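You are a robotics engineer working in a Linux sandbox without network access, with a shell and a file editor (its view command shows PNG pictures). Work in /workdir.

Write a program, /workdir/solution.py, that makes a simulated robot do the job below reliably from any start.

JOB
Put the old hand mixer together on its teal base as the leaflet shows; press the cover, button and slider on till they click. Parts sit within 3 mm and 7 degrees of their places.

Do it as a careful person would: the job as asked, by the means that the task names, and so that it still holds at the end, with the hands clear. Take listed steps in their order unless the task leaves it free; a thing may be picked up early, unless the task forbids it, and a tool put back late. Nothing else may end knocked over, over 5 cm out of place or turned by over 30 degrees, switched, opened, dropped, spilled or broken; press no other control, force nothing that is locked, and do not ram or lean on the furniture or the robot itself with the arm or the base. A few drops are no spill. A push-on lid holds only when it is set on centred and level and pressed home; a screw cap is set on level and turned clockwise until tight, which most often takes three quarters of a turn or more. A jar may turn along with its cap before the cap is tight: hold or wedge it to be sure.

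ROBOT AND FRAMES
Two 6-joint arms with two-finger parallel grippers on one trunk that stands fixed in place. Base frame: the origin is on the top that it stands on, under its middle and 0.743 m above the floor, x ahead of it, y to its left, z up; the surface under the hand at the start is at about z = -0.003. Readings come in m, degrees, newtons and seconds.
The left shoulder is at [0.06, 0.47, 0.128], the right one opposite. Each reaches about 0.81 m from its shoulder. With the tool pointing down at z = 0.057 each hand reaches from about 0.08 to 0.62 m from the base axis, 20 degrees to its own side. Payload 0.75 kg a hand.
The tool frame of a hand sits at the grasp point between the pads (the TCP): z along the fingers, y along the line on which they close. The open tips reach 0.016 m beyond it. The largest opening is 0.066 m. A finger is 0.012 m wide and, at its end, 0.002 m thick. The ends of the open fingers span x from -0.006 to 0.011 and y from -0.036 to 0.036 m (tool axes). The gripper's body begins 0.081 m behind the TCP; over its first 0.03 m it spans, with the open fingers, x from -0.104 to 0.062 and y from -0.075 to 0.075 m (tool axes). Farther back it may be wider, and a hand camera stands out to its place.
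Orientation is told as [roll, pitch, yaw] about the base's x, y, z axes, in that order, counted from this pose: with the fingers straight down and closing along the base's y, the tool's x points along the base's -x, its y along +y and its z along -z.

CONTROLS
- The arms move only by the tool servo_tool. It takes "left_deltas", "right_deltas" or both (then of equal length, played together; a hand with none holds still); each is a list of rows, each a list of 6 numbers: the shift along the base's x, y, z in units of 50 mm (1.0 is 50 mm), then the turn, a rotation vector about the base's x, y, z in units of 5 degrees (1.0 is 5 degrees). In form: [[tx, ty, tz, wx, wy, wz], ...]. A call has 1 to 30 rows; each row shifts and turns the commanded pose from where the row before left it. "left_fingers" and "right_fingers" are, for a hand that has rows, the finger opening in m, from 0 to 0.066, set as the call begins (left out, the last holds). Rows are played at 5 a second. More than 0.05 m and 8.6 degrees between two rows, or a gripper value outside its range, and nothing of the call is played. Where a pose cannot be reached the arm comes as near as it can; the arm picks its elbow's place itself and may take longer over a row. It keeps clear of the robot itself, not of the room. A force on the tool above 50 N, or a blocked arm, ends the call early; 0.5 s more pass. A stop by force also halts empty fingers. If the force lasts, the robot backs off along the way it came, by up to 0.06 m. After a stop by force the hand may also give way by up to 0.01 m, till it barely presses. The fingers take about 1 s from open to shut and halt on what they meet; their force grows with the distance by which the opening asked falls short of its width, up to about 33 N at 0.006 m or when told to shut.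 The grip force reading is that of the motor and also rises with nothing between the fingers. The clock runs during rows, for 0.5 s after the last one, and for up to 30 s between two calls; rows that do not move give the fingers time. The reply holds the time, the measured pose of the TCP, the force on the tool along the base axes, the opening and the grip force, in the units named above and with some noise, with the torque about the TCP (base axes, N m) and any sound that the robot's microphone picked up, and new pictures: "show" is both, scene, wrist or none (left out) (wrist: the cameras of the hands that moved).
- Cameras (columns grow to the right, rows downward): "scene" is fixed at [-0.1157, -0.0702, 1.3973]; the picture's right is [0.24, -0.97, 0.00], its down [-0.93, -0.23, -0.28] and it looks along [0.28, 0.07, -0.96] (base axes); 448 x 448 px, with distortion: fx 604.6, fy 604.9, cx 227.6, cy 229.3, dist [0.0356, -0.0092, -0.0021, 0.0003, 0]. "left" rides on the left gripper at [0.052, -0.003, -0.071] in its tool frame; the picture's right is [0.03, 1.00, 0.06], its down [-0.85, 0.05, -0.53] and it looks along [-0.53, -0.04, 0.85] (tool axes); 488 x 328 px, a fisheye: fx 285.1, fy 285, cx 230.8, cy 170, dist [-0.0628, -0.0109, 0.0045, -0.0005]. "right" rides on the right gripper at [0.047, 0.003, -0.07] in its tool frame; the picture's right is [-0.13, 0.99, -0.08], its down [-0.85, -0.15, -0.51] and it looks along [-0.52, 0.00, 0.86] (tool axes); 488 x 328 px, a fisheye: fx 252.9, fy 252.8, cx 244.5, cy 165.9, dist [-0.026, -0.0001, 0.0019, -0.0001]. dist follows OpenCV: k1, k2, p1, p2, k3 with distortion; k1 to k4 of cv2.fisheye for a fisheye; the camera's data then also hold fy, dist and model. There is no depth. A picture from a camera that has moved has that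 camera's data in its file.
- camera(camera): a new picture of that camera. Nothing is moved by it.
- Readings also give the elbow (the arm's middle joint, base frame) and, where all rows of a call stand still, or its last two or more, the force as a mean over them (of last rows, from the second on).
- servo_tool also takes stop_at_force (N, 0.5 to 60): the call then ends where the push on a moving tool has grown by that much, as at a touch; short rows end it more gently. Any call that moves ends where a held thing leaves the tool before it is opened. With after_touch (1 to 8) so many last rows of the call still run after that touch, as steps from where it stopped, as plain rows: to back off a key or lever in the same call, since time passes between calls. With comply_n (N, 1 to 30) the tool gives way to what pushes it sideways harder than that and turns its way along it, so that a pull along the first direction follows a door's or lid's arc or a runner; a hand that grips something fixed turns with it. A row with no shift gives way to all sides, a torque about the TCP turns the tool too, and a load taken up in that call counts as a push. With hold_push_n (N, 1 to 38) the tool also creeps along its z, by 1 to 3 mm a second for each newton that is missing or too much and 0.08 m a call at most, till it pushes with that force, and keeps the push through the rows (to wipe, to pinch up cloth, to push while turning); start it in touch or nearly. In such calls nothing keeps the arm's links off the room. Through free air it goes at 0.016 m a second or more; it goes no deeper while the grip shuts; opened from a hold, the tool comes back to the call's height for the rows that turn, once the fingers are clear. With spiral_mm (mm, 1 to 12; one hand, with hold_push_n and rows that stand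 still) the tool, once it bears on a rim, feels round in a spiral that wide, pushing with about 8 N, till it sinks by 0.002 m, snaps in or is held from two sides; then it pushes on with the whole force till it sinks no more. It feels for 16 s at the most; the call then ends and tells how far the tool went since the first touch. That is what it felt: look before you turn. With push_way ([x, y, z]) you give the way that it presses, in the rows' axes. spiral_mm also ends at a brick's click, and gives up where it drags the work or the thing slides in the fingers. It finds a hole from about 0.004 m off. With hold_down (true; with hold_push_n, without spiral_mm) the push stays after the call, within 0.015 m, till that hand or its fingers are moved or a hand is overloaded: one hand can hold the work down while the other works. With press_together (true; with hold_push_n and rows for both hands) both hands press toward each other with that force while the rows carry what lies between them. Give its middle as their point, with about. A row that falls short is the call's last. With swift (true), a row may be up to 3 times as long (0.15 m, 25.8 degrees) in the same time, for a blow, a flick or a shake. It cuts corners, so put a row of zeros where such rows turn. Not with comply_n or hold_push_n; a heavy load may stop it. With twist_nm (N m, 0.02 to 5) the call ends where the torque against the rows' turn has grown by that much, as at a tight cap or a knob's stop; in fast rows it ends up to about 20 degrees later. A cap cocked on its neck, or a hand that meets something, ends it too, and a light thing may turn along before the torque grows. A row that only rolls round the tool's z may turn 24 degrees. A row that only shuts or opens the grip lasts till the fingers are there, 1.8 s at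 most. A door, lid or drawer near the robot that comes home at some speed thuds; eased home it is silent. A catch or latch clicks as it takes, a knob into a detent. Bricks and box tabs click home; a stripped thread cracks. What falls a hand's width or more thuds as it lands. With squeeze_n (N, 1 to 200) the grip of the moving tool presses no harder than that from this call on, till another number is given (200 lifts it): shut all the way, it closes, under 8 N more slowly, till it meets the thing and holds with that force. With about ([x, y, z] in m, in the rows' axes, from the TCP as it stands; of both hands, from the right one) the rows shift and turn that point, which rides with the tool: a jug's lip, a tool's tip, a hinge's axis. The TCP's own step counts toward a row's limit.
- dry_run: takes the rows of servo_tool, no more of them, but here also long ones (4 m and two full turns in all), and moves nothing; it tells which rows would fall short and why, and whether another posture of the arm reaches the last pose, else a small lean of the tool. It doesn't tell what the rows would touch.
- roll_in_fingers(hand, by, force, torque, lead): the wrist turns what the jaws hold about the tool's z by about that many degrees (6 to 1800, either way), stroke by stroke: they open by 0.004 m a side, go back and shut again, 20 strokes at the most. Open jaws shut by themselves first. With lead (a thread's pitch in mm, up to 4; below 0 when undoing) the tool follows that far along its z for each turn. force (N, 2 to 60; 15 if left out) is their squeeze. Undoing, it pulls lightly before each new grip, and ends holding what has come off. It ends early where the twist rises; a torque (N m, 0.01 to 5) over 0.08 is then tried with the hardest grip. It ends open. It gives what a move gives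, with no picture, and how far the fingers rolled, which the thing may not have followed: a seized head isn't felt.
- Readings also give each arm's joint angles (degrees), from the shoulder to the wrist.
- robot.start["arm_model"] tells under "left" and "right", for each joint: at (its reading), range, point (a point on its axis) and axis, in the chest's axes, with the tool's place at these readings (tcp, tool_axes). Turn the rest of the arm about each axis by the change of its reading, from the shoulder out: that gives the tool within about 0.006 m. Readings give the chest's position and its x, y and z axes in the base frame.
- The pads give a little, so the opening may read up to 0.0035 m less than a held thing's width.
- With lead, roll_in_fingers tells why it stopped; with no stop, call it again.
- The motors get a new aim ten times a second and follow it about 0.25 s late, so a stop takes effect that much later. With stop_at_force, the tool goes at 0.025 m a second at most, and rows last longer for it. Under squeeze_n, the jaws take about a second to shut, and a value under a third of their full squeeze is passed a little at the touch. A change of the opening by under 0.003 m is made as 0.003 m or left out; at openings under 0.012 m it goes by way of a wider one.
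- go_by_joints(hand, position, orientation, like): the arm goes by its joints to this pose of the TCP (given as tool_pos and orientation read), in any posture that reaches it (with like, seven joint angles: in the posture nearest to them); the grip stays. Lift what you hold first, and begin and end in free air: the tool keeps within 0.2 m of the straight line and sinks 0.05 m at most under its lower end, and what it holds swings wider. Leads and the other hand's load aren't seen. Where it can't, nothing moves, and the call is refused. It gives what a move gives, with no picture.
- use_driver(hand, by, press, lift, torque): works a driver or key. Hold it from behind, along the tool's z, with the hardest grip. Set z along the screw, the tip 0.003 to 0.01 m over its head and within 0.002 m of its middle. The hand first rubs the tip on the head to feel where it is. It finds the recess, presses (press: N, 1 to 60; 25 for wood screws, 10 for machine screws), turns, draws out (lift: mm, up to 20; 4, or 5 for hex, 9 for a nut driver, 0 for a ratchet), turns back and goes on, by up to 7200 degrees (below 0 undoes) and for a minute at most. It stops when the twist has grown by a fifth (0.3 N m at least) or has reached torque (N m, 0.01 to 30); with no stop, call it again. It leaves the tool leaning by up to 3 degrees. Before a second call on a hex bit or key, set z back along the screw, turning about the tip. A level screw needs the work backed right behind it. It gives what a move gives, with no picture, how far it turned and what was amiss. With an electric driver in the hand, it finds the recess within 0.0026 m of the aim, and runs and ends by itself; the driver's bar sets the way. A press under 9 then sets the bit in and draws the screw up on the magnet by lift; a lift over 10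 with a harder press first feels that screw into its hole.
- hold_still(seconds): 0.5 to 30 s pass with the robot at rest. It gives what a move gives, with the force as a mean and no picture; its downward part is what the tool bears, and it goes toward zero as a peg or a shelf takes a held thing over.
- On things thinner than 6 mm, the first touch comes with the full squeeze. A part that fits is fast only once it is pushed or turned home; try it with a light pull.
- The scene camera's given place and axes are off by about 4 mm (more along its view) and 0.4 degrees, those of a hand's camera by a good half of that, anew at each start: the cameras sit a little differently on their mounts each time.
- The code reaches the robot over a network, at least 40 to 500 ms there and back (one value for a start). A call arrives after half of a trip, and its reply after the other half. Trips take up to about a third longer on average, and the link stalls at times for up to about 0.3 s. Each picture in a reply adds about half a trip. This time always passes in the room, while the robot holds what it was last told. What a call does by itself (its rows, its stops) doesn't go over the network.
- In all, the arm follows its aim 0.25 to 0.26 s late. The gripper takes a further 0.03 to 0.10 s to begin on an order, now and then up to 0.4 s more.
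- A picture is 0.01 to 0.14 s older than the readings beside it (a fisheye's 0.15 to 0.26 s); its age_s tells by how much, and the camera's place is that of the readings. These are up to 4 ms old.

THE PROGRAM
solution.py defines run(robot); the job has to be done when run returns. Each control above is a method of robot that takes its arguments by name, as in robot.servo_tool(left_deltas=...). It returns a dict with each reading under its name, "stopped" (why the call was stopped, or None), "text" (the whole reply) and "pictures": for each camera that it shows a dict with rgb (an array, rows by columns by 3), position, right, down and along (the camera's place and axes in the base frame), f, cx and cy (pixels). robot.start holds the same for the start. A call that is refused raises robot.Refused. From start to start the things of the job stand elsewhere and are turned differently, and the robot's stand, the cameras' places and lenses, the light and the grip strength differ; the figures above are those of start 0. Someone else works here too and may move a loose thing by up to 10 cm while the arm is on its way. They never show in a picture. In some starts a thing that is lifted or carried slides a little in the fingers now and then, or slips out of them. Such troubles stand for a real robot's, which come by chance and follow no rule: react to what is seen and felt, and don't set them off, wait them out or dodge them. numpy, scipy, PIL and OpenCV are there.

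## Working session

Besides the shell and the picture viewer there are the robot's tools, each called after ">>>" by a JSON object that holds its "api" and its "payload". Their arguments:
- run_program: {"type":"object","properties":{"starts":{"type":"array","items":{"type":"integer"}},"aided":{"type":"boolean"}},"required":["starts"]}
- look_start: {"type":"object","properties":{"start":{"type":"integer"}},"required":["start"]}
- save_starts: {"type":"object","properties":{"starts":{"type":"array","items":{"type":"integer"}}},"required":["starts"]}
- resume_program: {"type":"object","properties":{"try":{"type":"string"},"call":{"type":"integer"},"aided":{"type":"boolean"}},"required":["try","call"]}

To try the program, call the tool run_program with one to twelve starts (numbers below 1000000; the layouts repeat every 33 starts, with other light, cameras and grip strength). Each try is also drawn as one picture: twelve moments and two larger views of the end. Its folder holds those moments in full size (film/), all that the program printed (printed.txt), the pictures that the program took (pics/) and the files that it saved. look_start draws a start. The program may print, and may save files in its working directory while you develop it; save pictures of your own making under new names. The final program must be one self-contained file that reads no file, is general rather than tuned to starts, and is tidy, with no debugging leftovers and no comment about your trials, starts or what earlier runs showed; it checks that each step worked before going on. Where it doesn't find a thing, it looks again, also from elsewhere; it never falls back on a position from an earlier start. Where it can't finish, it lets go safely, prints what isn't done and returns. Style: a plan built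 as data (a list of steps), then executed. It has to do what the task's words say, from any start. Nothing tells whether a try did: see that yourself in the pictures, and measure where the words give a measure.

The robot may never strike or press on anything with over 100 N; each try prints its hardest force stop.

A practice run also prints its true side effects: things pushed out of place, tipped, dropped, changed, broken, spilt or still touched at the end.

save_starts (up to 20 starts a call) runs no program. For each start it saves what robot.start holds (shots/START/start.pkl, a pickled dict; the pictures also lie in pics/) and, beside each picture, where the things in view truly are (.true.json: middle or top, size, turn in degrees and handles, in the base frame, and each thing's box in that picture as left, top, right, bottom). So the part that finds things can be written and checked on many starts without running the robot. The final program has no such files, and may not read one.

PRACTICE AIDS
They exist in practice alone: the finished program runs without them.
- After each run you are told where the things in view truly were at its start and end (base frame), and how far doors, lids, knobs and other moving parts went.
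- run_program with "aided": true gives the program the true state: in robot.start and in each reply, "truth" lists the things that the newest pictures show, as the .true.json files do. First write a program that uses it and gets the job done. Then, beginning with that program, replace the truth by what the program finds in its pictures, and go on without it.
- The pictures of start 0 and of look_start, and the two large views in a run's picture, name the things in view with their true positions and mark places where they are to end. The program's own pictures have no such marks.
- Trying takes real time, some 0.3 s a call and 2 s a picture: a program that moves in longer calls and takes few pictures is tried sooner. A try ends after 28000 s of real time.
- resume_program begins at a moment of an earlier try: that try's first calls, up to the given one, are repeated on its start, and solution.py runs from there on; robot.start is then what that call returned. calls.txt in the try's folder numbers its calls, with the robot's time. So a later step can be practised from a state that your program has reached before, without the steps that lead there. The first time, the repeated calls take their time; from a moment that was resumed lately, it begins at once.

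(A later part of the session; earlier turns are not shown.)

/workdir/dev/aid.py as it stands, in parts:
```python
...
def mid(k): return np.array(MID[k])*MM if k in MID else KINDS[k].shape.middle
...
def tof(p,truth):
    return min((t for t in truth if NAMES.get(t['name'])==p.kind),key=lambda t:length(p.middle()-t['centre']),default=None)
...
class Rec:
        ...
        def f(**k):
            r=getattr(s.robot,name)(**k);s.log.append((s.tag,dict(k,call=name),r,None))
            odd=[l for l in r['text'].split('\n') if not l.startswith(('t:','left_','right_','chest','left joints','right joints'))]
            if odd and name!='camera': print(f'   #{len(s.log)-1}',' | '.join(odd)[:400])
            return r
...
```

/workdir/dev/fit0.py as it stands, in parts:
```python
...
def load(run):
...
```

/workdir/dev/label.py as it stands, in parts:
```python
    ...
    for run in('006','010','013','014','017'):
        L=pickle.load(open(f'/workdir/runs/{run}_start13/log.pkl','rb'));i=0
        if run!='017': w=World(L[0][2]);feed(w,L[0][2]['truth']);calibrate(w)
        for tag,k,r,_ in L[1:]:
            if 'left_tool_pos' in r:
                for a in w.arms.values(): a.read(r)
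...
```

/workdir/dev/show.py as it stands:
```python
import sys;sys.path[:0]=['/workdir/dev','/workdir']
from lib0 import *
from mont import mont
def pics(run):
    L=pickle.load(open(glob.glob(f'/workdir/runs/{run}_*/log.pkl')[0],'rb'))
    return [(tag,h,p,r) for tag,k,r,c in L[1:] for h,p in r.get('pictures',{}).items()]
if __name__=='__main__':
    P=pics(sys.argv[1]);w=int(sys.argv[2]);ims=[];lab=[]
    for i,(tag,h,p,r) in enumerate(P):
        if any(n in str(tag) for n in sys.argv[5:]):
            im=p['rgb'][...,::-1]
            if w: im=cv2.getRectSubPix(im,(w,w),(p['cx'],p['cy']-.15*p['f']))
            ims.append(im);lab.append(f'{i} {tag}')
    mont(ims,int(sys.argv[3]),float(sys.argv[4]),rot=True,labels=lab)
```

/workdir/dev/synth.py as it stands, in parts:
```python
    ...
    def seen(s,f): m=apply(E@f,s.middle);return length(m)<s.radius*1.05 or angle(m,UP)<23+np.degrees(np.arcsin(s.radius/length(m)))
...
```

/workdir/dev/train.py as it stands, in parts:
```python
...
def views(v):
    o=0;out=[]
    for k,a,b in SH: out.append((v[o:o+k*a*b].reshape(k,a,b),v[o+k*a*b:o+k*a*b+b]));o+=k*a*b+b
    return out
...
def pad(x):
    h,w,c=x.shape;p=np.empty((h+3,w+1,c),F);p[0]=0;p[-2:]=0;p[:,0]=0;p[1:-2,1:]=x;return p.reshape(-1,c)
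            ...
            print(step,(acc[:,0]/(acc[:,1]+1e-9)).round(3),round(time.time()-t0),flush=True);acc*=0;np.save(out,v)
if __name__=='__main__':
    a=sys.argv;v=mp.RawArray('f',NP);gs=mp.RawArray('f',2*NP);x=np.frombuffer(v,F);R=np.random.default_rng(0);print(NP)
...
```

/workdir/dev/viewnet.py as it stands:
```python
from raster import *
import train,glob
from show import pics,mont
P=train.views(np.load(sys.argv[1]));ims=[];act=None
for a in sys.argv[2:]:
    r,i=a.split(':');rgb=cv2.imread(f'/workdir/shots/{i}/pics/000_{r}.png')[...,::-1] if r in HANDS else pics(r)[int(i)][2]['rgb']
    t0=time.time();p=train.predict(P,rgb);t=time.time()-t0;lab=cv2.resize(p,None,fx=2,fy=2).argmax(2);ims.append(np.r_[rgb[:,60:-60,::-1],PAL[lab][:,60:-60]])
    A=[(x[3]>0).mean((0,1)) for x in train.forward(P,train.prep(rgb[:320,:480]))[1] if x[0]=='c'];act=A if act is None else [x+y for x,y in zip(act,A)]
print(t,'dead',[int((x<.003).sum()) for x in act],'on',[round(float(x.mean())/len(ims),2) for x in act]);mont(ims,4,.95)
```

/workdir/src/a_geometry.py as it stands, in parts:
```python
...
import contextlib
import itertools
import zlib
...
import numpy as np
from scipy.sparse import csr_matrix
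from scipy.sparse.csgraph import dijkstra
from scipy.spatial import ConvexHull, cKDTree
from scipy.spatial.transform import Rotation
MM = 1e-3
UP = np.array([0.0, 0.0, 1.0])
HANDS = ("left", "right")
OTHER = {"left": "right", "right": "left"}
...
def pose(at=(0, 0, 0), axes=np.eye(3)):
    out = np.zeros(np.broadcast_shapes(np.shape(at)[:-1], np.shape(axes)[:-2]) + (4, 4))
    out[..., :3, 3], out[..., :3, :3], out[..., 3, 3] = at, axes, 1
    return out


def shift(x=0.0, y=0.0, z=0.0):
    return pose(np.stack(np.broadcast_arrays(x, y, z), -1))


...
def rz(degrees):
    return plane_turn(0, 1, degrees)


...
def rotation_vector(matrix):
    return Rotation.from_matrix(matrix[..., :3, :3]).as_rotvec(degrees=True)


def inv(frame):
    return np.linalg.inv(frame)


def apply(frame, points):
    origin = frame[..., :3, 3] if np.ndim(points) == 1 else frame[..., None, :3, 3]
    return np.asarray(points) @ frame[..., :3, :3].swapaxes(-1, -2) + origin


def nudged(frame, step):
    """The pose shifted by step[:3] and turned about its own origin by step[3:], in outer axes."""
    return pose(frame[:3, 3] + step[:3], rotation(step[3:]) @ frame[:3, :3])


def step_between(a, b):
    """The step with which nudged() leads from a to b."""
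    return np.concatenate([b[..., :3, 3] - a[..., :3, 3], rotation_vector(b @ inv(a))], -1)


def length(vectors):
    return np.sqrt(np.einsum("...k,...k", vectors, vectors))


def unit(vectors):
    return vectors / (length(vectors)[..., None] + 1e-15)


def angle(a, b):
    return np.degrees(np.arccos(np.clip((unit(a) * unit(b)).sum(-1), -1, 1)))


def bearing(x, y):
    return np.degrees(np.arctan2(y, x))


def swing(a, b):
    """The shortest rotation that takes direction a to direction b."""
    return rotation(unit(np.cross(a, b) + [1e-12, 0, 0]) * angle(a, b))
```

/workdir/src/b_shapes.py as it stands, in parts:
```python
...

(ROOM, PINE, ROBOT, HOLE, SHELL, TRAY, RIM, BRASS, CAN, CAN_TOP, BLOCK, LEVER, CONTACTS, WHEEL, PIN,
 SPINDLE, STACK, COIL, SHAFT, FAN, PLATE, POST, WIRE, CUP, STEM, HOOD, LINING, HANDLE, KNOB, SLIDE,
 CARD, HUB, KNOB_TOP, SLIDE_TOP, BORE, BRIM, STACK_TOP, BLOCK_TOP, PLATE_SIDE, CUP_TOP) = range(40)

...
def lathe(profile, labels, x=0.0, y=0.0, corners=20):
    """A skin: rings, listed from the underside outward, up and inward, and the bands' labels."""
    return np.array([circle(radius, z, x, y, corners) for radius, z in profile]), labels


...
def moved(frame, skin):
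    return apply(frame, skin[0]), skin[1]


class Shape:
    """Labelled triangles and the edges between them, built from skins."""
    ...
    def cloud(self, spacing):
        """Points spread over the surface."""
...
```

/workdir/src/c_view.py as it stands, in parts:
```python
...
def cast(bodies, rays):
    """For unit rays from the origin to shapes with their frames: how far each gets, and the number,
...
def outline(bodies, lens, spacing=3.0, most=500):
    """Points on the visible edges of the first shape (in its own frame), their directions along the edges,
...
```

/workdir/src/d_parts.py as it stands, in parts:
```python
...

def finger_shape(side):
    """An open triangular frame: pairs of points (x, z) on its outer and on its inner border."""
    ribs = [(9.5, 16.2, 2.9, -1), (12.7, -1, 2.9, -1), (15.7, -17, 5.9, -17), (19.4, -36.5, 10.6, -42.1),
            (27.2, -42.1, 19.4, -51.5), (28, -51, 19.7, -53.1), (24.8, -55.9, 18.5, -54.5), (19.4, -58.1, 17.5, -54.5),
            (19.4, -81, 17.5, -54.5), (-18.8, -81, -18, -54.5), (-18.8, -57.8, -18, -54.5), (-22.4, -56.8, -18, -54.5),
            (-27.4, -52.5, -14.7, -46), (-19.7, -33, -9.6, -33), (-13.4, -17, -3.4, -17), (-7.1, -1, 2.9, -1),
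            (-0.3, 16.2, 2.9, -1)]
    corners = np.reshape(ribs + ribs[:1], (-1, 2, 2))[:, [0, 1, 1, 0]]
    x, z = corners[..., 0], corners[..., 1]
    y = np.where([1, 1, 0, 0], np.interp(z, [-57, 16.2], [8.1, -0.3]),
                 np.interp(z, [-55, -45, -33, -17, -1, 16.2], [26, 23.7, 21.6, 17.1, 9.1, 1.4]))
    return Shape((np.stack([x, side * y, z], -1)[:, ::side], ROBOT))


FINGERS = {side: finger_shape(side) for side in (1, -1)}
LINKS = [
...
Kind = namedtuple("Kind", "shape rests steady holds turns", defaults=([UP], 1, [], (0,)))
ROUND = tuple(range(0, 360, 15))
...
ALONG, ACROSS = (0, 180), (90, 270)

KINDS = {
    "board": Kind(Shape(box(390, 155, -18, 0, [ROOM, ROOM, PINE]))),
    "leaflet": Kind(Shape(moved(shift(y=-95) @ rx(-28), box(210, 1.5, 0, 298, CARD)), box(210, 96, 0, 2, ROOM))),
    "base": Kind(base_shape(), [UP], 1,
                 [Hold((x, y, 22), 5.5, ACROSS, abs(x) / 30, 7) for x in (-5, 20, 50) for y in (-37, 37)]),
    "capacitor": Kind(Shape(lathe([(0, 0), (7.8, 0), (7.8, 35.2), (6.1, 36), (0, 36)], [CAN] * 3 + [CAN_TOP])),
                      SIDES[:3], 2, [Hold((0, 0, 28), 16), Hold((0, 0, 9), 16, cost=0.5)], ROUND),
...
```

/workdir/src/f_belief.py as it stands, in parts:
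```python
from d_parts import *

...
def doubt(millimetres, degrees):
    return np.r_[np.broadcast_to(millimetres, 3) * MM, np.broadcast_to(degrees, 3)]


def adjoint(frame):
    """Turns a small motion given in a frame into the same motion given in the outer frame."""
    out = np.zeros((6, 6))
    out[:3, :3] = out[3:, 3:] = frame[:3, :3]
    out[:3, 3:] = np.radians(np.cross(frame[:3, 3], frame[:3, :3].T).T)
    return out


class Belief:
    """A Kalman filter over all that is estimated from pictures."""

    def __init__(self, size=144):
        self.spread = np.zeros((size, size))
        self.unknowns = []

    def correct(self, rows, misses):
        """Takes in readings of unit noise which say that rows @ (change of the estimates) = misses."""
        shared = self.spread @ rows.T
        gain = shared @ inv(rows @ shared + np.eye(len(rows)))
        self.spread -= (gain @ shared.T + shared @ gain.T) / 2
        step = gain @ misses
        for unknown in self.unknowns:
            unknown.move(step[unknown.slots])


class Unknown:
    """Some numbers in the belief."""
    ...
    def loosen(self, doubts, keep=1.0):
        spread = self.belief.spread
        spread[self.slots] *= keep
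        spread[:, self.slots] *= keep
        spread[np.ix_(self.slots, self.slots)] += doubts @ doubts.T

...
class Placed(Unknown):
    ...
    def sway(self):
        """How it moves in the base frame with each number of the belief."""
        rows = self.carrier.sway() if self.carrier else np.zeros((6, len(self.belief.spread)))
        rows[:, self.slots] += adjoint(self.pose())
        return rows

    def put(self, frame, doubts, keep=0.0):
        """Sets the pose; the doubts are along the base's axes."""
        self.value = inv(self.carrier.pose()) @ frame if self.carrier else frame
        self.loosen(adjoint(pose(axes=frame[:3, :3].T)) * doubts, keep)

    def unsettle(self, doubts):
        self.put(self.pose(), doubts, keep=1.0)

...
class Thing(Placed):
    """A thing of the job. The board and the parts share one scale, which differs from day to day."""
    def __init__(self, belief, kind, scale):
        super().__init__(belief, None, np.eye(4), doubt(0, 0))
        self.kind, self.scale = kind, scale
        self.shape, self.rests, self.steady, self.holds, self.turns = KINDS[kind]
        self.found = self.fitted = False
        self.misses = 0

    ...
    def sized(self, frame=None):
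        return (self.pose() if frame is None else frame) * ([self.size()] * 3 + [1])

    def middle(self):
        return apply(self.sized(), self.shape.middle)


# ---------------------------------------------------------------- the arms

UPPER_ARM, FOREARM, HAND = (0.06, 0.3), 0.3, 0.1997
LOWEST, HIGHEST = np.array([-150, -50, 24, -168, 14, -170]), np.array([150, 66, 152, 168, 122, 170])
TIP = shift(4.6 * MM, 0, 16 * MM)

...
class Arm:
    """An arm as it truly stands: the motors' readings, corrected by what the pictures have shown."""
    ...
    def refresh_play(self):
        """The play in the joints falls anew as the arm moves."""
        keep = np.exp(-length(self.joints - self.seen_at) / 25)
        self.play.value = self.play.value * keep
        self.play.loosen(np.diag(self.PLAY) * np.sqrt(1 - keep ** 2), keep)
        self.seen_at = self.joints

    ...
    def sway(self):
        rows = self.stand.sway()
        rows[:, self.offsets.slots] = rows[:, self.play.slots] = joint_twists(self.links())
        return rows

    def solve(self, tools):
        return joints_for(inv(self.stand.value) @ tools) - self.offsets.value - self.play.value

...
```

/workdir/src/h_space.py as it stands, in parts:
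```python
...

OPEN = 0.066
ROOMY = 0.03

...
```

```bash
cd /workdir && cat > src/e_net.py <<'EOF'
from d_parts import *

# ---------------------------------------------------------------- telling surfaces apart in a picture

class Labeller:
    """A small U-Net, trained on pictures of these parts, that gives every other pixel's chance to bear each label."""
    WIDTHS, DEPTHS = (24, 40, 56, 64), (1, 2, 1, 2)

    def __init__(self, packed):
        sizes = []
        for level, (before, width, depth) in enumerate(zip((3, *self.WIDTHS), self.WIDTHS, self.DEPTHS)):
            sizes += [(1 if level else 9, 4 * before, width)] + [(9, width, width)] * depth
        for before, width in zip(self.WIDTHS[::-1], self.WIDTHS[-2::-1]):
            sizes += [(1, before, width), (9, width, width)]
        data, self.layers = io.BytesIO(zlib.decompress(base64.b85decode("".join(packed.split())))), []
        for size in [*sizes, (1, self.WIDTHS[0], 48), (1, 48, LABELS)]:
            step, bias = np.frombuffer(data.read(4 * size[2]), np.float16).reshape(2, -1).astype(np.float32)
            self.layers.append((np.frombuffer(data.read(np.prod(size)), np.int8).reshape(size) * step, bias))

    @staticmethod
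    def convolve(image, weights, bias):
        high, wide, deep = image.shape
        if len(weights) == 1:
            return (image.reshape(-1, deep) @ weights[0] + bias).reshape(high, wide, -1)
        flat, row = np.pad(image, ((1, 2), (1, 0), (0, 0))).reshape(-1, deep), wide + 1
        total = np.tile(bias, (high * row, 1))
        for tap, matrix in enumerate(weights):
            total += flat[tap // 3 * row + tap % 3:][:high * row] @ matrix
        return total.reshape(high, row, -1)[:, :wide]

    def __call__(self, rgb):
        high, wide = rgb.shape[:2]
        image = np.pad((np.log(rgb + np.float32(12)) - 4.3) / 0.7, ((0, -high % 16), (0, -wide % 16), (0, 0)), "edge")
        layers, levels = iter(self.layers), []
        for depth in self.DEPTHS:
            image = np.concatenate([image[down::2, right::2] for down in (0, 1) for right in (0, 1)], 2)
            image = np.maximum(self.convolve(image, *next(layers)), 0)
            for _ in range(depth):
                image = np.maximum(image + self.convolve(image, *next(layers)), 0)
            levels.append(image)
        for level in levels[-2::-1]:
            image = level + self.convolve(image, *next(layers)).repeat(2, 0).repeat(2, 1)
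            image = np.maximum(image + self.convolve(image, *next(layers)), 0)
        image = np.maximum(self.convolve(image[:high // 2, :wide // 2], *next(layers)), 0)
        odds = np.exp(np.clip(self.convolve(image, *next(layers)), -25, 60)).transpose(2, 0, 1).copy()
        return odds / odds.sum(0)
EOF
cat > dev/pack.py <<'EOF'
"""dev: quantises weights -> src/z_weights.py. usage: pack.py weights [step in std]"""
import sys,zlib,base64,numpy as np,train
k=float(sys.argv[2]) if len(sys.argv)>2 else .1;out=b''
for W,b in train.views(np.load(sys.argv[1])):
    st=np.maximum(W.std((0,1))*k*min(1,(W.size/20000)**.5),abs(W).max((0,1))/126).astype(np.float16)
    out+=st.tobytes()+b.astype(np.float16).tobytes()+np.round(W/st.astype(np.float32)).astype(np.int8).tobytes()
c=zlib.compressobj(9,strategy=zlib.Z_HUFFMAN_ONLY);t=base64.b85encode(c.compress(out)+c.flush()).decode()
open('/workdir/src/z_weights.py','w').write('# The Labeller\'s weights: for each layer its steps and biases (float16) and its weights (int8), deflated, in base 85.\nWEIGHTS = """\n'+'\n'.join(t[i:i+4000] for i in range(0,len(t),4000))+'\n"""\n');print(len(t))
EOF
python3 dev/pack.py data/wa.npy
python3 - <<'EOF'
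def sub(p,*pairs):
    p='/workdir/src/'+p;s=open(p).read()
    for a,b in pairs:
        assert s.count(a)==1,(p,a,s.count(a));s=s.replace(a,b)
    open(p,'w').write(s)
import inspect
open('/workdir/dev/ed.py','w').write('''def sub(p,*pairs):
    p=p if p[0]=='/' else '/workdir/src/'+p;s=open(p).read()
    for a,b in pairs:
        assert s.count(a)==1,(p,a,s.count(a));s=s.replace(a,b)
    open(p,'w').write(s)
def between(p,a,b,new):
    """replaces from the start of a up to (not including) b; b None = end of file"""
    p=p if p[0]=='/' else '/workdir/src/'+p;s=open(p).read();assert s.count(a)==1,(a,s.count(a));i=s.index(a);j=len(s) if b is None else s.index(b,i+1);open(p,'w').write(s[:i]+new+s[j:])
''')
sub('a_geometry.py',("import itertools","import io\nimport itertools"),("from scipy.sparse import csr","from scipy.ndimage import map_coordinates\nfrom scipy.sparse import csr"),("ConvexHull, ",""))
sub('b_shapes.py',("(ROOM, PINE, ROBOT, HOLE,","LABELS = 40\n(ROOM, PINE, ROBOT, HOLE,"),("= range(40)","= range(LABELS)"))
sub('d_parts.py',("def finger_shape(side):","def finger_skin(side):"),("return Shape((np.stack([x, side * y, z], -1)[:, ::side], ROBOT))","return np.stack([x, side * y, z], -1)[:, ::side], ROBOT"),
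 ("FINGERS = {side: finger_shape(side) for side in (1, -1)}","OPEN = 0.066\nFINGERS = {side: Shape(finger_skin(side)) for side in (1, -1)}"),
 ('KINDS = {\n','KINDS = {\n    "fingers": Kind(Shape(*(moved(shift(y=side * OPEN / 2 / MM), finger_skin(side)) for side in (1, -1)))),\n'))
sub('h_space.py',("OPEN = 0.066\n",""))
sub('f_belief.py',("from d_parts","from e_net"),("size=144","size=146"),
('''    def correct(self, rows, misses):''','''    def surprise(self, rows, misses):
        """By how many standard deviations such readings differ from what is expected."""
        return np.sqrt(misses @ np.linalg.solve(rows @ self.spread @ rows.T + np.eye(len(rows)), misses))

    def correct(self, rows, misses):'''),
('''    def put(self, frame, doubts, keep=0.0):
        """Sets the pose; the doubts are along the base's axes."""
        self.value = inv(self.carrier.pose()) @ frame if self.carrier else frame
        self.loosen(adjoint(pose(axes=frame[:3, :3].T)) * doubts, keep)
''','''    def put(self, frame, doubts, keep=0.0):
        """Sets the pose; the doubts are along the carrier's axes."""
        self.value = inv(self.carrier.pose()) @ frame if self.carrier else frame
        self.loosen(adjoint(pose(axes=self.value[:3, :3].T)) * doubts, keep)
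'''),
("self.found = self.fitted = False","self.found = self.fitted = self.grounded = False"),
('''        return apply(self.sized(), self.shape.middle)
''','''        return apply(self.sized(), self.shape.middle)

    def turn_between(self, a, b):
        """By how many degrees two of its poses differ, as far as that can be told."""
        if self.turns is ROUND:
            return angle(a[:3, 2], b[:3, 2])
        return length(rotation_vector(a @ rz(self.turns) @ inv(b))).min()
'''))
EOF
cat > src/g_world.py <<'EOF'
from f_belief import *

# ---------------------------------------------------------------- the work place

PARTS = ("base", "cover", "motor", "switch", "bridge", "plunger", "button", "slider", "capacitor", "spring", "gear", "gear")
POT = Shape(lathe([(0, 0), (90, 0), (90, 260), (0, 260)], ROOM, corners=12))
BOARD_THICKNESS, BOARD_HOLES = 18 * MM, 14 * MM


class World:
    """The arms and the things, as far as they are known."""

    def __init__(self, start):
        self.belief = Belief()
        self.arms = {hand: Arm(self.belief, hand, start) for hand in HANDS}
        self.scale, unscaled = Unknown(self.belief, np.array([0.97]), [0.03]), Unknown(self.belief, np.ones(1), [1e-5])
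        self.parts = [Thing(self.belief, kind, self.scale) for kind in PARTS]
        self.base, self.cover = self.parts[:2]
        self.board, self.leaflet = Thing(self.belief, "board", self.scale), Thing(self.belief, "leaflet", unscaled)
        self.board.value = shift(0.33, 0, 0.012) @ rz(-90)
        self.leaflet.value = shift(0.58, 0, self.table()) @ rz(-90)
        self.fingers = {arm: Thing(self.belief, "fingers", unscaled) for arm in self.arms.values()}
        for arm, fingers in self.fingers.items():
            fingers.carrier = arm
            fingers.put(arm.pose(), doubt(0.15, 0.3))

    def mate(self, arm):
        return self.arms[OTHER[arm.hand]]

    def held_by(self, arm):
        return next((part for part in self.parts if part.carrier is arm), None)

    def table(self):
        return self.board.value[2, 3] - BOARD_THICKNESS * self.board.size()

    def above_ground(self, points):
        """How far points are from the board and the table."""
        local = abs(apply(inv(self.board.sized()), points) - self.board.shape.middle) - np.ptp(self.board.shape.points, axis=0) / 2
        board = (length(np.maximum(local, 0)) + np.minimum(local.max(-1), 0)) * self.board.size()
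        return np.minimum(board, points[..., 2] - self.table())

    def ground_under(self, point):
        on_board = (abs(apply(inv(self.board.sized()), point)) < self.board.shape.points.max(0))[:2].all()
        return self.board.value[2, 3] if on_board else self.table()

    def hovering(self, thing):
        """The lowest point of a thing, and its height over what it would stand on."""
        points = apply(thing.sized(), thing.shape.points)
        foot = points[points[:, 2].argmin()]
        ground = self.ground_under(thing.middle())
        if thing.kind == "gear" and ground > max(self.table(), foot[2] + BOARD_HOLES / 2):
            ground -= BOARD_HOLES * thing.size()
        return foot, foot[2] - ground

    def ground(self, thing):
        """Takes in that a loose thing lies on one of its sides on the board or the table, if the pictures bear that out."""
        def assume(rows, misses):
            if self.belief.surprise(rows, misses) < 3:
                self.belief.correct(rows, misses)

        ups = ((thing.pose() @ rz(thing.turns))[:, :3, :3] @ np.transpose(thing.rests)).swapaxes(1, 2)
        turn, rest = np.unravel_index(ups[..., 2].argmax(), ups.shape[:2])
        slack = 0.25 if np.abs(thing.rests[rest]).max() == 1 else 3.0
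        assume(thing.sway()[3:5] / slack, rotation_vector(swing(ups[turn, rest], UP))[:2] / slack)
        foot, height = self.hovering(thing)
        rows = adjoint(pose(-foot)) @ (thing.sway() - self.board.sway())
        assume(rows[2:3] / (0.5 * MM), np.array([-height / (0.5 * MM)]))
        thing.grounded = True

    def scenery(self):
        """The leaflet, and the pots that stand in the corners to either side of it."""
        x, y = self.leaflet.value[:2, 3]
        return [(self.leaflet.shape, self.leaflet.value), *((POT, shift(x + 0.02, y + side * 0.52, self.table())) for side in (1, -1))]

    def bodies(self, eye, without=(), postures={}):
        """All shapes with their frames as the eye has them; postures: other joints and openings than the arms have now."""
        bodies = [(part.shape, part.sized()) for part in self.parts if part.found and part not in without]
        if self.board.found:
            bodies.append((self.board.shape, shift(z=-2 * MM) @ self.board.sized()))
        bodies += [body for arm in self.arms.values() for body in arm.bodies(*postures.get(arm, ()))]
        return [(shape, eye @ frame) for shape, frame in bodies]
EOF
cat > src/k_sight.py <<'EOF'
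from j_choice import *

# ---------------------------------------------------------------- finding and following the things in pictures

OWN, NOT_OWN, BESIDE, BACKDROP = range(LABELS, LABELS + 4)
SHIFTED, ANYWHERE = doubt(4, 8), doubt(40, 30)
# A fit of a shape to a picture: its pose before the camera, the readings that it gives (rows @ change = misses, for the
# pose and the scale), the change that it stands for, and how many points of its outline show, and what share of them fit.
Fit = namedtuple("Fit", "frame rows misses step count support", defaults=(None,) * 4 + (0, 0.0))


class Study:
    """The search for one thing in one picture. Frames are given in the camera's frame."""

    def __init__(self, sight, thing):
        world = sight.world
        self.sight, self.thing, self.shape, self.lens = sight, thing, thing.shape, sight.arm.lens
        self.eye = inv(sight.arm.camera.pose())
        self.load = [part for part in world.parts if part.carrier is thing]
        self.others = [] if thing.kind == "fingers" else world.bodies(self.eye, [thing, *self.load])
        own = sight.chances[self.shape.own].sum(0)
        sight.chances[OWN:BACKDROP] = own, 1 - own, 1 - sight.chances[np.union1d(self.shape.own, ROBOT)].sum(0)

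    def staged(self, frame):
        return [(self.shape, self.thing.sized(frame)), *((part.shape, part.sized(frame @ part.value)) for part in self.load)]

    def rows(self):
        """How its pose before the camera, and its scale, change with each number of the belief."""
        rows = adjoint(inv(self.thing.pose())) @ (self.thing.sway() - self.sight.arm.camera.sway())
        return np.r_[rows, np.eye(1, rows.shape[1], self.thing.scale.slots[0])]

    def edges(self, rays, aside, sides, reach):
        """How many pixels aside of each ray the one label gives way to the other, and how clearly."""
        taps = np.arange(-reach - 1, reach + 2, 1.25)
        pixels = self.lens.pixels(rays)[:, None]
        before, after = self.sight.read(sides.T[..., None], pixels + taps[:, None] * (self.lens.pixels(rays + aside)[:, None] - pixels))
        near, far = (before - after)[:, 1:-2], (before - after)[:, 2:-1]
        places = taps[1:-2] + 1.25 * np.clip(near / np.maximum(near - far, 1e-6), 0, 1)
        clear = (near > 0) * (far <= 0) * np.maximum(before[:, :-3], before[:, 1:-2]) * np.maximum(after[:, 2:-1], after[:, 3:])
        best = np.arange(len(rays)), (clear * np.exp(-(places / reach) ** 2)).argmax(1)
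        return places[best], clear[best]

    def fit(self, expected, frame, spread, reaches):
        """Draws the outline onto the labels' borders; spread: how sure the expected pose and the scale are."""
        stiffness, focal, drawn, grown = inv(spread), self.lens.focal[0], None, 0.0
        for reach in reaches:
            if drawn is None or (abs(step_between(drawn, frame)) > doubt(1.5, 2.5)).any():
                drawn, (points, tangents, labels, own) = frame, outline(self.staged(frame) + self.others, self.lens)
                spots = apply(self.thing.sized(frame), points)
                rim = ((own == np.isin(labels, self.shape.own)).all(1) & ~own.all(1))[:, None]
                sides = np.where(rim, np.where(own, OWN, np.where(labels == ROBOT, NOT_OWN, BESIDE)), labels)
                shows = (length(spots) > 0.07) & ((labels == ROBOT).any(1) | (self.sight.read(ROBOT, self.lens.pixels(spots)) < 0.3))
                points, tangents, sides, outward = points[shows], tangents[shows], sides[shows], (own @ [1, -1])[shows]
                if len(points) < 8:
                    return Fit()
            local = points * (self.thing.size() + grown)
            spots = apply(frame, local)
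            aside, pixel = unit(np.cross(spots, tangents @ frame[:3, :3].T)), length(spots) / focal
            misses, clear = self.edges(unit(spots), aside / focal, sides, reach)
            pull = aside @ frame[:3, :3] / pixel[:, None]
            slopes = np.c_[pull, np.radians(np.cross(local, pull)), (local * pull).sum(1)]
            slopes[:, 5] *= self.thing.turns is not ROUND
            step, change = np.r_[step_between(np.eye(4), inv(expected) @ frame), grown], np.zeros(7)
            for width in (reach, 0.6 * reach, 0.5 * reach):
                weights = clear / (1 + ((misses - slopes @ change) / width) ** 2) ** 2 / (0.6 + (0.3 * MM / pixel) ** 2) * (3 / reach)
                change = np.linalg.solve(slopes.T * weights @ slopes + stiffness, slopes.T * weights @ misses - stiffness @ step)
            frame, grown = frame @ nudged(np.eye(4), change[:6]), grown + change[6]
        shared = slopes[:, :6] * doubt(0.05 + 0.15 * pixel.mean() / MM, 0.15) * self.sight.roughness
        table = np.c_[shared, 0.25 * outward, slopes, misses + slopes @ step] * np.sqrt(weights)[:, None]
        table = np.linalg.qr(np.r_[table, np.eye(7, 15)], "r")[7:14, 7:]
        support = np.mean(np.minimum(clear / 0.3, 1) * np.exp(-((misses - slopes @ change) / 2) ** 2))
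        return Fit(frame, table[:, :7], table[:, 7], step + change, len(points), support)

    def slide(self, frames, cells, reach):
        """Shifts poses, which share their middle's ray, by up to `reach` cells to where they cover the most of their
        own labels; the thing's radius spans `cells`. Gives the new poses and the share of the labels that each explains."""
        middles = apply(self.thing.sized(frames), self.shape.middle)
        distance, facing, wide = length(middles[0]), swing(UP, middles[0]), 2 * cells + 1
        cell = np.tan(np.arcsin(min(self.shape.radius / distance, 0.8))) / cells
        grid = np.moveaxis(np.indices([wide + 2 * reach] * 2) - cells - reach, 0, -1) * cell @ facing.T[:2]
        rays = unit(grid + facing[:, 2])
        pixels = self.lens.pixels(rays)
        depth, _, label, _ = cast(self.others, rays.reshape(-1, 3))
        free = self.lens.shows(rays) & ((depth > distance - self.shape.radius) & ~np.isin(label, self.shape.own)).reshape(len(rays), -1)
        own, backdrop = self.sight.read(np.array([OWN, BACKDROP])[:, None, None], pixels) * free
        labels = np.r_[self.shape.own, HOLE]
        gains = self.sight.read(labels[:, None, None], pixels) * free + own / 2 - 1.5 * backdrop
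        inner = rays[reach:reach + wide, reach:reach + wide].reshape(-1, 3)
        masks = np.array([cast(self.staged(frame), inner)[2] == labels[:, None] for frame in frames]).reshape(len(frames), -1)
        windows = np.lib.stride_tricks.sliding_window_view(gains, (len(labels), wide, wide))
        scores = masks @ windows.reshape(-1, masks.shape[1]).T / (1.5 * own.sum() + 2)
        shifts = grid[cells:-cells, cells:-cells].reshape(-1, 3)
        best = (scores - 0.002 * length(shifts) / cell).argmax(1)
        return pose(shifts[best] * length(middles)[:, None]) @ frames, scores.max(1)

    def track(self, spread):
        """Fits it close to where it is expected."""
        frame = expected = self.eye @ self.thing.pose()
        across = (np.eye(3) - np.outer(*[unit(frame[:3, 3])] * 2)) @ frame[:3, :3]
        turn = np.sqrt(spread.diagonal()[3:5 if self.thing.turns is ROUND else 6].max())
        off = 2.5 * np.sqrt((across @ spread[:3, :3] @ across.T).trace())
        reach = max(off, 2 * np.radians(turn) * self.shape.radius) * self.lens.focal[0] / length(frame[:3, 3])
        if reach > 5 and self.shape.radius < 0.05:
            frame = self.slide(frame[None], 10, min(int(10 * off / self.shape.radius) + 1, 14))[0][0]
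        return self.fit(expected, frame, spread, (24, 16, 10, 6, 4, 3)[np.searchsorted([-20, -14, -8, -5], -reach):])

    def recognise(self, ray, ground):
        """Tries each way in which it may lie on the ground where the ray points. Gives the best fit and its score."""
        thing, camera = self.thing, inv(self.eye)
        frames = np.concatenate([rz([0] if thing.turns is ROUND and abs(rest[2]) == 1 else range(0, 360, 20))
                                 @ pose(axes=swing(np.array(rest, float), UP)) for rest in thing.rests])
        way = camera[:3, :3] @ ray
        heights = ground - apply(thing.sized(frames), self.shape.points - self.shape.middle)[..., 2].min(1)
        frames[:, :3, 3] = (camera[:3, 3] + np.outer(np.maximum((heights - camera[2, 3]) / way[2], 0.05), way)
                            - apply(thing.sized(frames), self.shape.middle))
        shifted, scores = self.slide(self.eye @ frames, 9, 5)
        tried, best = [], (Fit(), -np.inf)
        for number in np.argsort(-scores):
            if len(tried) == 5 or scores[number] < max(0.15, scores.max() - 0.25):
                break
            if all(thing.turn_between(frames[number], other) > 45 for other in tried):
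                tried.append(frames[number])
                doubts = np.pad(adjoint(pose(axes=frames[number, :3, :3].T)) * doubt((60, 60, 10), (6, 6, 30)), (0, 1))
                doubts[6, 6] = 1e-4
                reaches = (16, 12, 8, 6, 4, 3, 3)[0 if self.shape.radius > 0.05 else 3:]
                fit = self.fit(self.eye @ frames[number], shifted[number], doubts @ doubts.T, reaches)
                best = max(best, (fit, self.score(fit)), key=lambda each: each[1])
        return best

    def score(self, fit):
        return self.slide(fit.frame[None], 20, 0)[1][0] + fit.support / 2 if fit.count else -np.inf


class Sight:
    """A picture of a hand's camera, and what it adds to the belief."""

    def __init__(self, world, arm, chances, roughness=1.0):
        """roughness: by how much less than usual the picture is to be trusted."""
        self.world, self.arm, self.roughness = world, arm, roughness
        self.chances = np.pad(chances, ((0, 4), (0, 0), (0, 0)))
        self.chances[BACKDROP] = chances[[ROOM, PINE, CARD]].sum(0)
        self.fits = {}
        arm.refresh_play()

    def read(self, labels, pixels):
        right, down = np.moveaxis(pixels / 2 - 0.25, -1, 0)
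        return map_coordinates(self.chances, np.broadcast_arrays(labels, down, right), order=1, mode="nearest")

    def follow(self, thing):
        """Finds a thing about where it should be. Tells whether it is there, or None if it can't be seen."""
        belief = self.world.belief
        if not self.arm.lens.shows(apply(inv(self.arm.camera.pose()) @ thing.sized(), thing.shape.cloud(thing.shape.radius / 3))).any():
            return None
        study = Study(self, thing)
        rows = study.rows()
        spread = rows @ belief.spread @ rows.T
        fit = study.track(spread)
        if not fit.count:
            return None
        strange = belief.surprise(fit.rows @ rows, fit.misses) > 5.5
        if strange or fit.support < 0.65:
            if thing.kind == "fingers":
                return None
            wide = study.track(spread + np.diag(np.r_[SHIFTED, 0] ** 2))
            if wide.support > max(0.6, fit.support + (0 if strange else 0.12)) and wide.count > 15:
                fit = wide
                thing.unsettle(SHIFTED)
                thing.grounded = False
            elif strange or fit.support < 0.45:
                return False if fit.count > 20 and fit.support < 0.3 else None
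        belief.correct(fit.rows @ rows, fit.misses)
        self.fits[thing] = fit
        return True

    def blobs(self, thing):
        """The rays to the patches that bear a thing's labels, the largest first, with the ground where they point."""
        mask = (self.chances[thing.shape.own].sum(0) > 0.5).astype(np.uint8)
        patches = cv2.connectedComponents(cv2.dilate(mask, np.ones((3, 3)), iterations=1 + int(thing.shape.radius / 0.02)))[1] * mask
        areas, camera, lens = np.bincount(patches.ravel())[1:], self.arm.camera.pose(), self.arm.lens
        for number in np.argsort(-areas)[:3]:
            ray = unit(lens.rays(np.argwhere(patches == number + 1)[::1 + areas[number] // 100, ::-1] * 2 + 0.5).mean(0))
            way = camera[:3, :3] @ ray
            distance = (camera[2, 3] - self.world.board.value[2, 3] - thing.shape.radius / 3) / max(-way[2], 0.01)
            spot = camera[:3, 3] + distance * way
            if 0 < spot[0] < 0.62 and abs(spot[1]) < 0.6 and areas[number] * (2 * distance / lens.focal[0]) ** 2 > 0.1 * thing.shape.radius ** 2:
                yield ray, self.world.ground_under(spot)

    def discover(self, thing):
        """Seeks a thing all over the picture, and takes what it finds if that is better than what was known."""
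        study = Study(self, thing)
        twins = [part for part in self.world.parts if part.kind == thing.kind and part is not thing and part.found]
        least = study.score(self.fits[thing]) + 0.04 if thing in self.fits else 0.95 if thing.found else 0.8
        for ray, ground in self.blobs(thing):
            fit, score = study.recognise(ray, ground)
            if score < least or fit.support < 0.6 or fit.count < 12:
                continue
            frame = inv(study.eye) @ fit.frame
            middle = apply(thing.sized(frame), thing.shape.middle)
            if thing in self.fits and thing.turn_between(frame, thing.pose()) < 20:
                return
            if all(length(middle - twin.middle()) > 0.02 for twin in twins):
                thing.put(frame, ANYWHERE)
                self.world.belief.correct(fit.rows @ study.rows(), fit.misses - fit.rows @ fit.step)
                thing.found, thing.grounded, self.fits[thing] = True, False, fit
                return

    def take_in(self):
        world = self.world
        if self.arm.opening > OPEN - 0.4 * MM and self.roughness > 1:
            self.follow(world.fingers[self.arm])
        for part in world.parts:
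            if part.found:
                there = self.follow(part)
                part.misses = 0 if there else part.misses + (there is False)
                part.found = part.misses < 2 or part.carrier is not None
        for part in world.parts:
            if part not in self.fits and not part.carrier:
                self.discover(part)
            if part in self.fits and not part.carrier and not part.grounded and world.board.found:
                world.ground(part)
EOF
cat > dev/t16.py <<'EOF'
"""replay a logged run through perception. usage: t16.py weights rundir [verbose]"""
from aid import *
from k_sight import *
import train,glob
def net(path):
    N=Labeller.__new__(Labeller);N.layers=train.views(np.load(path));return N
def err(p,T):
    t=tof(p,T)
    if not t: return 'none'
    tilt=angle(p.pose()[:3,2],UP);c=apply(p.sized(),mid(p.kind));y=(bearing(*p.pose()[:2,0])-t['yaw']+180)%360-180
    if p.turns is ALONG: y=(y+90)%180-90
    return (c-t['centre'])/MM,tilt-t['tilt'],0 if p.turns is ROUND else y
def short(p,T):
    e=err(p,T)
    return p.kind[:4]+('?' if e=='none' else f'{length(e[0]):.0f}'+(f't{e[1]:.0f}' if abs(e[1])>8 else '')+(f'y{e[2]:.0f}' if abs(e[2])>8 else ''))
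if __name__=='__main__':
  N=net(sys.argv[1])
  for d in sorted(glob.glob('/workdir/runs/'+sys.argv[2])):
    L=pickle.load(open(d+'/log.pkl','rb'));w=World(L[0][2]);n=0
    for tag,k,r,_ in L[1:]:
        if 'left_tool_pos' in r:
            for a in w.arms.values(): a.read(r)
        for h,p in r.get('pictures',{}).items():
            if tag!='survey': continue
            t0=time.process_time();S=Sight(w,w.arms[h],N(p['rgb']),3);S.take_in();n+=1
            print(n,h[0],f'{time.process_time()-t0:.1f}s s={w.base.size():.3f}',' '.join(short(p,r['truth'])+f'/{f.support:.1f}'.replace('0.','.') for p,f in S.fits.items()))
    print([t['size'][0]/.78 for t in L[0][2]['truth'] if 'board' in t['name']],[p.kind for p in w.parts if not p.found],[a.offsets.value for a in w.arms.values()])
EOF
python3 dev/t16.py data/wa.npy 018_start102
```

```text
204102
1 l 0.6s s=0.970 fing?/.8
2 l 0.5s s=0.970 fing?/.7 slid36t-83/.9
3 l 0.5s s=0.943 fing?/.8 slid15t-85/.6
4 l 0.5s s=0.943 fing?/.7 base16/.7
5 l 0.3s s=0.971 fing?/.8 base23/.6
6 l 0.4s s=0.971 fing?/.8
7 r 0.5s s=0.971 butt12/.9
8 r 0.5s s=0.969 fing?/.7 butt13/.8
9 r 0.3s s=0.939 fing?/.8 base9/.7 butt5/.8 slid13t-88/.8
10 r 0.5s s=0.940 fing?/.7 base10/.6 butt4/.8
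11 r 0.3s s=0.945 fing?/.8 base12/.6
12 r 0.3s s=0.936 base9/.5
[0.9435897435897436] ['cover', 'motor', 'switch', 'bridge', 'plunger', 'capacitor', 'spring', 'gear', 'gear'] [array([-1.4,  0.2,  0.1,  2.8, -2. , -5.2]), array([-0.1,  0.4, -0.1,  0.3,  0.1, -1.5])]
```

```bash
cd /workdir
sleep 570; cat /tmp/t1
```

```text
224128
50 [0.868 1.429] 4
1000 [0.954 1.216] 83
2000 [0.903 1.1  ] 165
3000 [0.881 1.06 ] 258
4000 [0.834 0.99 ] 351
5000 [0.809 0.98 ] 446
6000 [0.803 1.002] 544
7000 [0.785 0.957] 634
8000 [0.774 0.945] 728
9000 [0.751 0.95 ] 823
10000 [0.746 0.919] 910
11000 [0.736 0.905] 993
12000 [0.724 0.881] 1076
```

```bash
while pgrep -f "dev/train.py data" >/dev/null && ! grep -q '^30000' /tmp/t1; do sleep 5; done; tail -n 4 /tmp/t1
```

```text
Still running in the background as job /tmp/bash_jobs.1000/0f1596790325 (pid 4420).
```

```bash
cd /workdir && tail -n 3 /tmp/t1; python3 dev/t16.py data/w1.npy 018_start102; python3 dev/viewnet.py data/w1.npy 018:1 018:3 018:4 018:10
```

```text
28000 [0.479 0.628] 2468
29000 [0.466 0.603] 2566
30000 [0.453 0.553] 2676
1 l 0.4s s=0.967 fing?/.8 gear26t54/.6
2 l 0.7s s=0.968 fing?/.8 slid34t-88/.8
3 l 0.5s s=0.932 fing?/.8 slid15t-86/.6 moto10/.6
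4 l 0.6s s=0.933 fing?/.8 base10/.7 cove15/.6
5 l 0.2s s=0.956 fing?/.8 base10/.6 moto10/.6
6 l 0.2s s=0.940 fing?/.8 moto7/.5
7 r 0.6s s=0.940 fing?/.7 brid19t17/.6 butt8/.7 capa36/.9
8 r 0.4s s=0.941 fing?/.8 base5/.5 brid13t15/.7 butt6/.8 capa30/.9
9 r 0.3s s=0.942 fing?/.9 base4/.6 brid3t10/.6 butt5/.8 slid4t-88/.9
10 r 0.5s s=0.944 fing?/.8 base6/.7 brid4t9/.6 butt6/.7 capa7/.8
11 r 0.3s s=0.944 fing?/.8 base5/.7 moto6/.6 capa5/.6
12 r 0.2s s=0.942 fing?/.8 base4/.5 capa5/.8
[0.9435897435897436] ['cover', 'switch', 'plunger', 'spring', 'gear', 'gear'] [array([-0.9, -0. , -0.1,  2.4, -2. , -4.4]), array([-0.2, -0.1,  0.1,  0.3,  0.1, -1.4])]
0.031696319580078125 dead [0, 0, 0, 0, 0, 0, 0, 0, 0, 0, 0, 0, 0, 0] on [0.51, 0.52, 0.41, 0.29, 0.38, 0.39, 0.36, 0.4, 0.34, 0.42, 0.46, 0.57, 0.83, 0.62]
```

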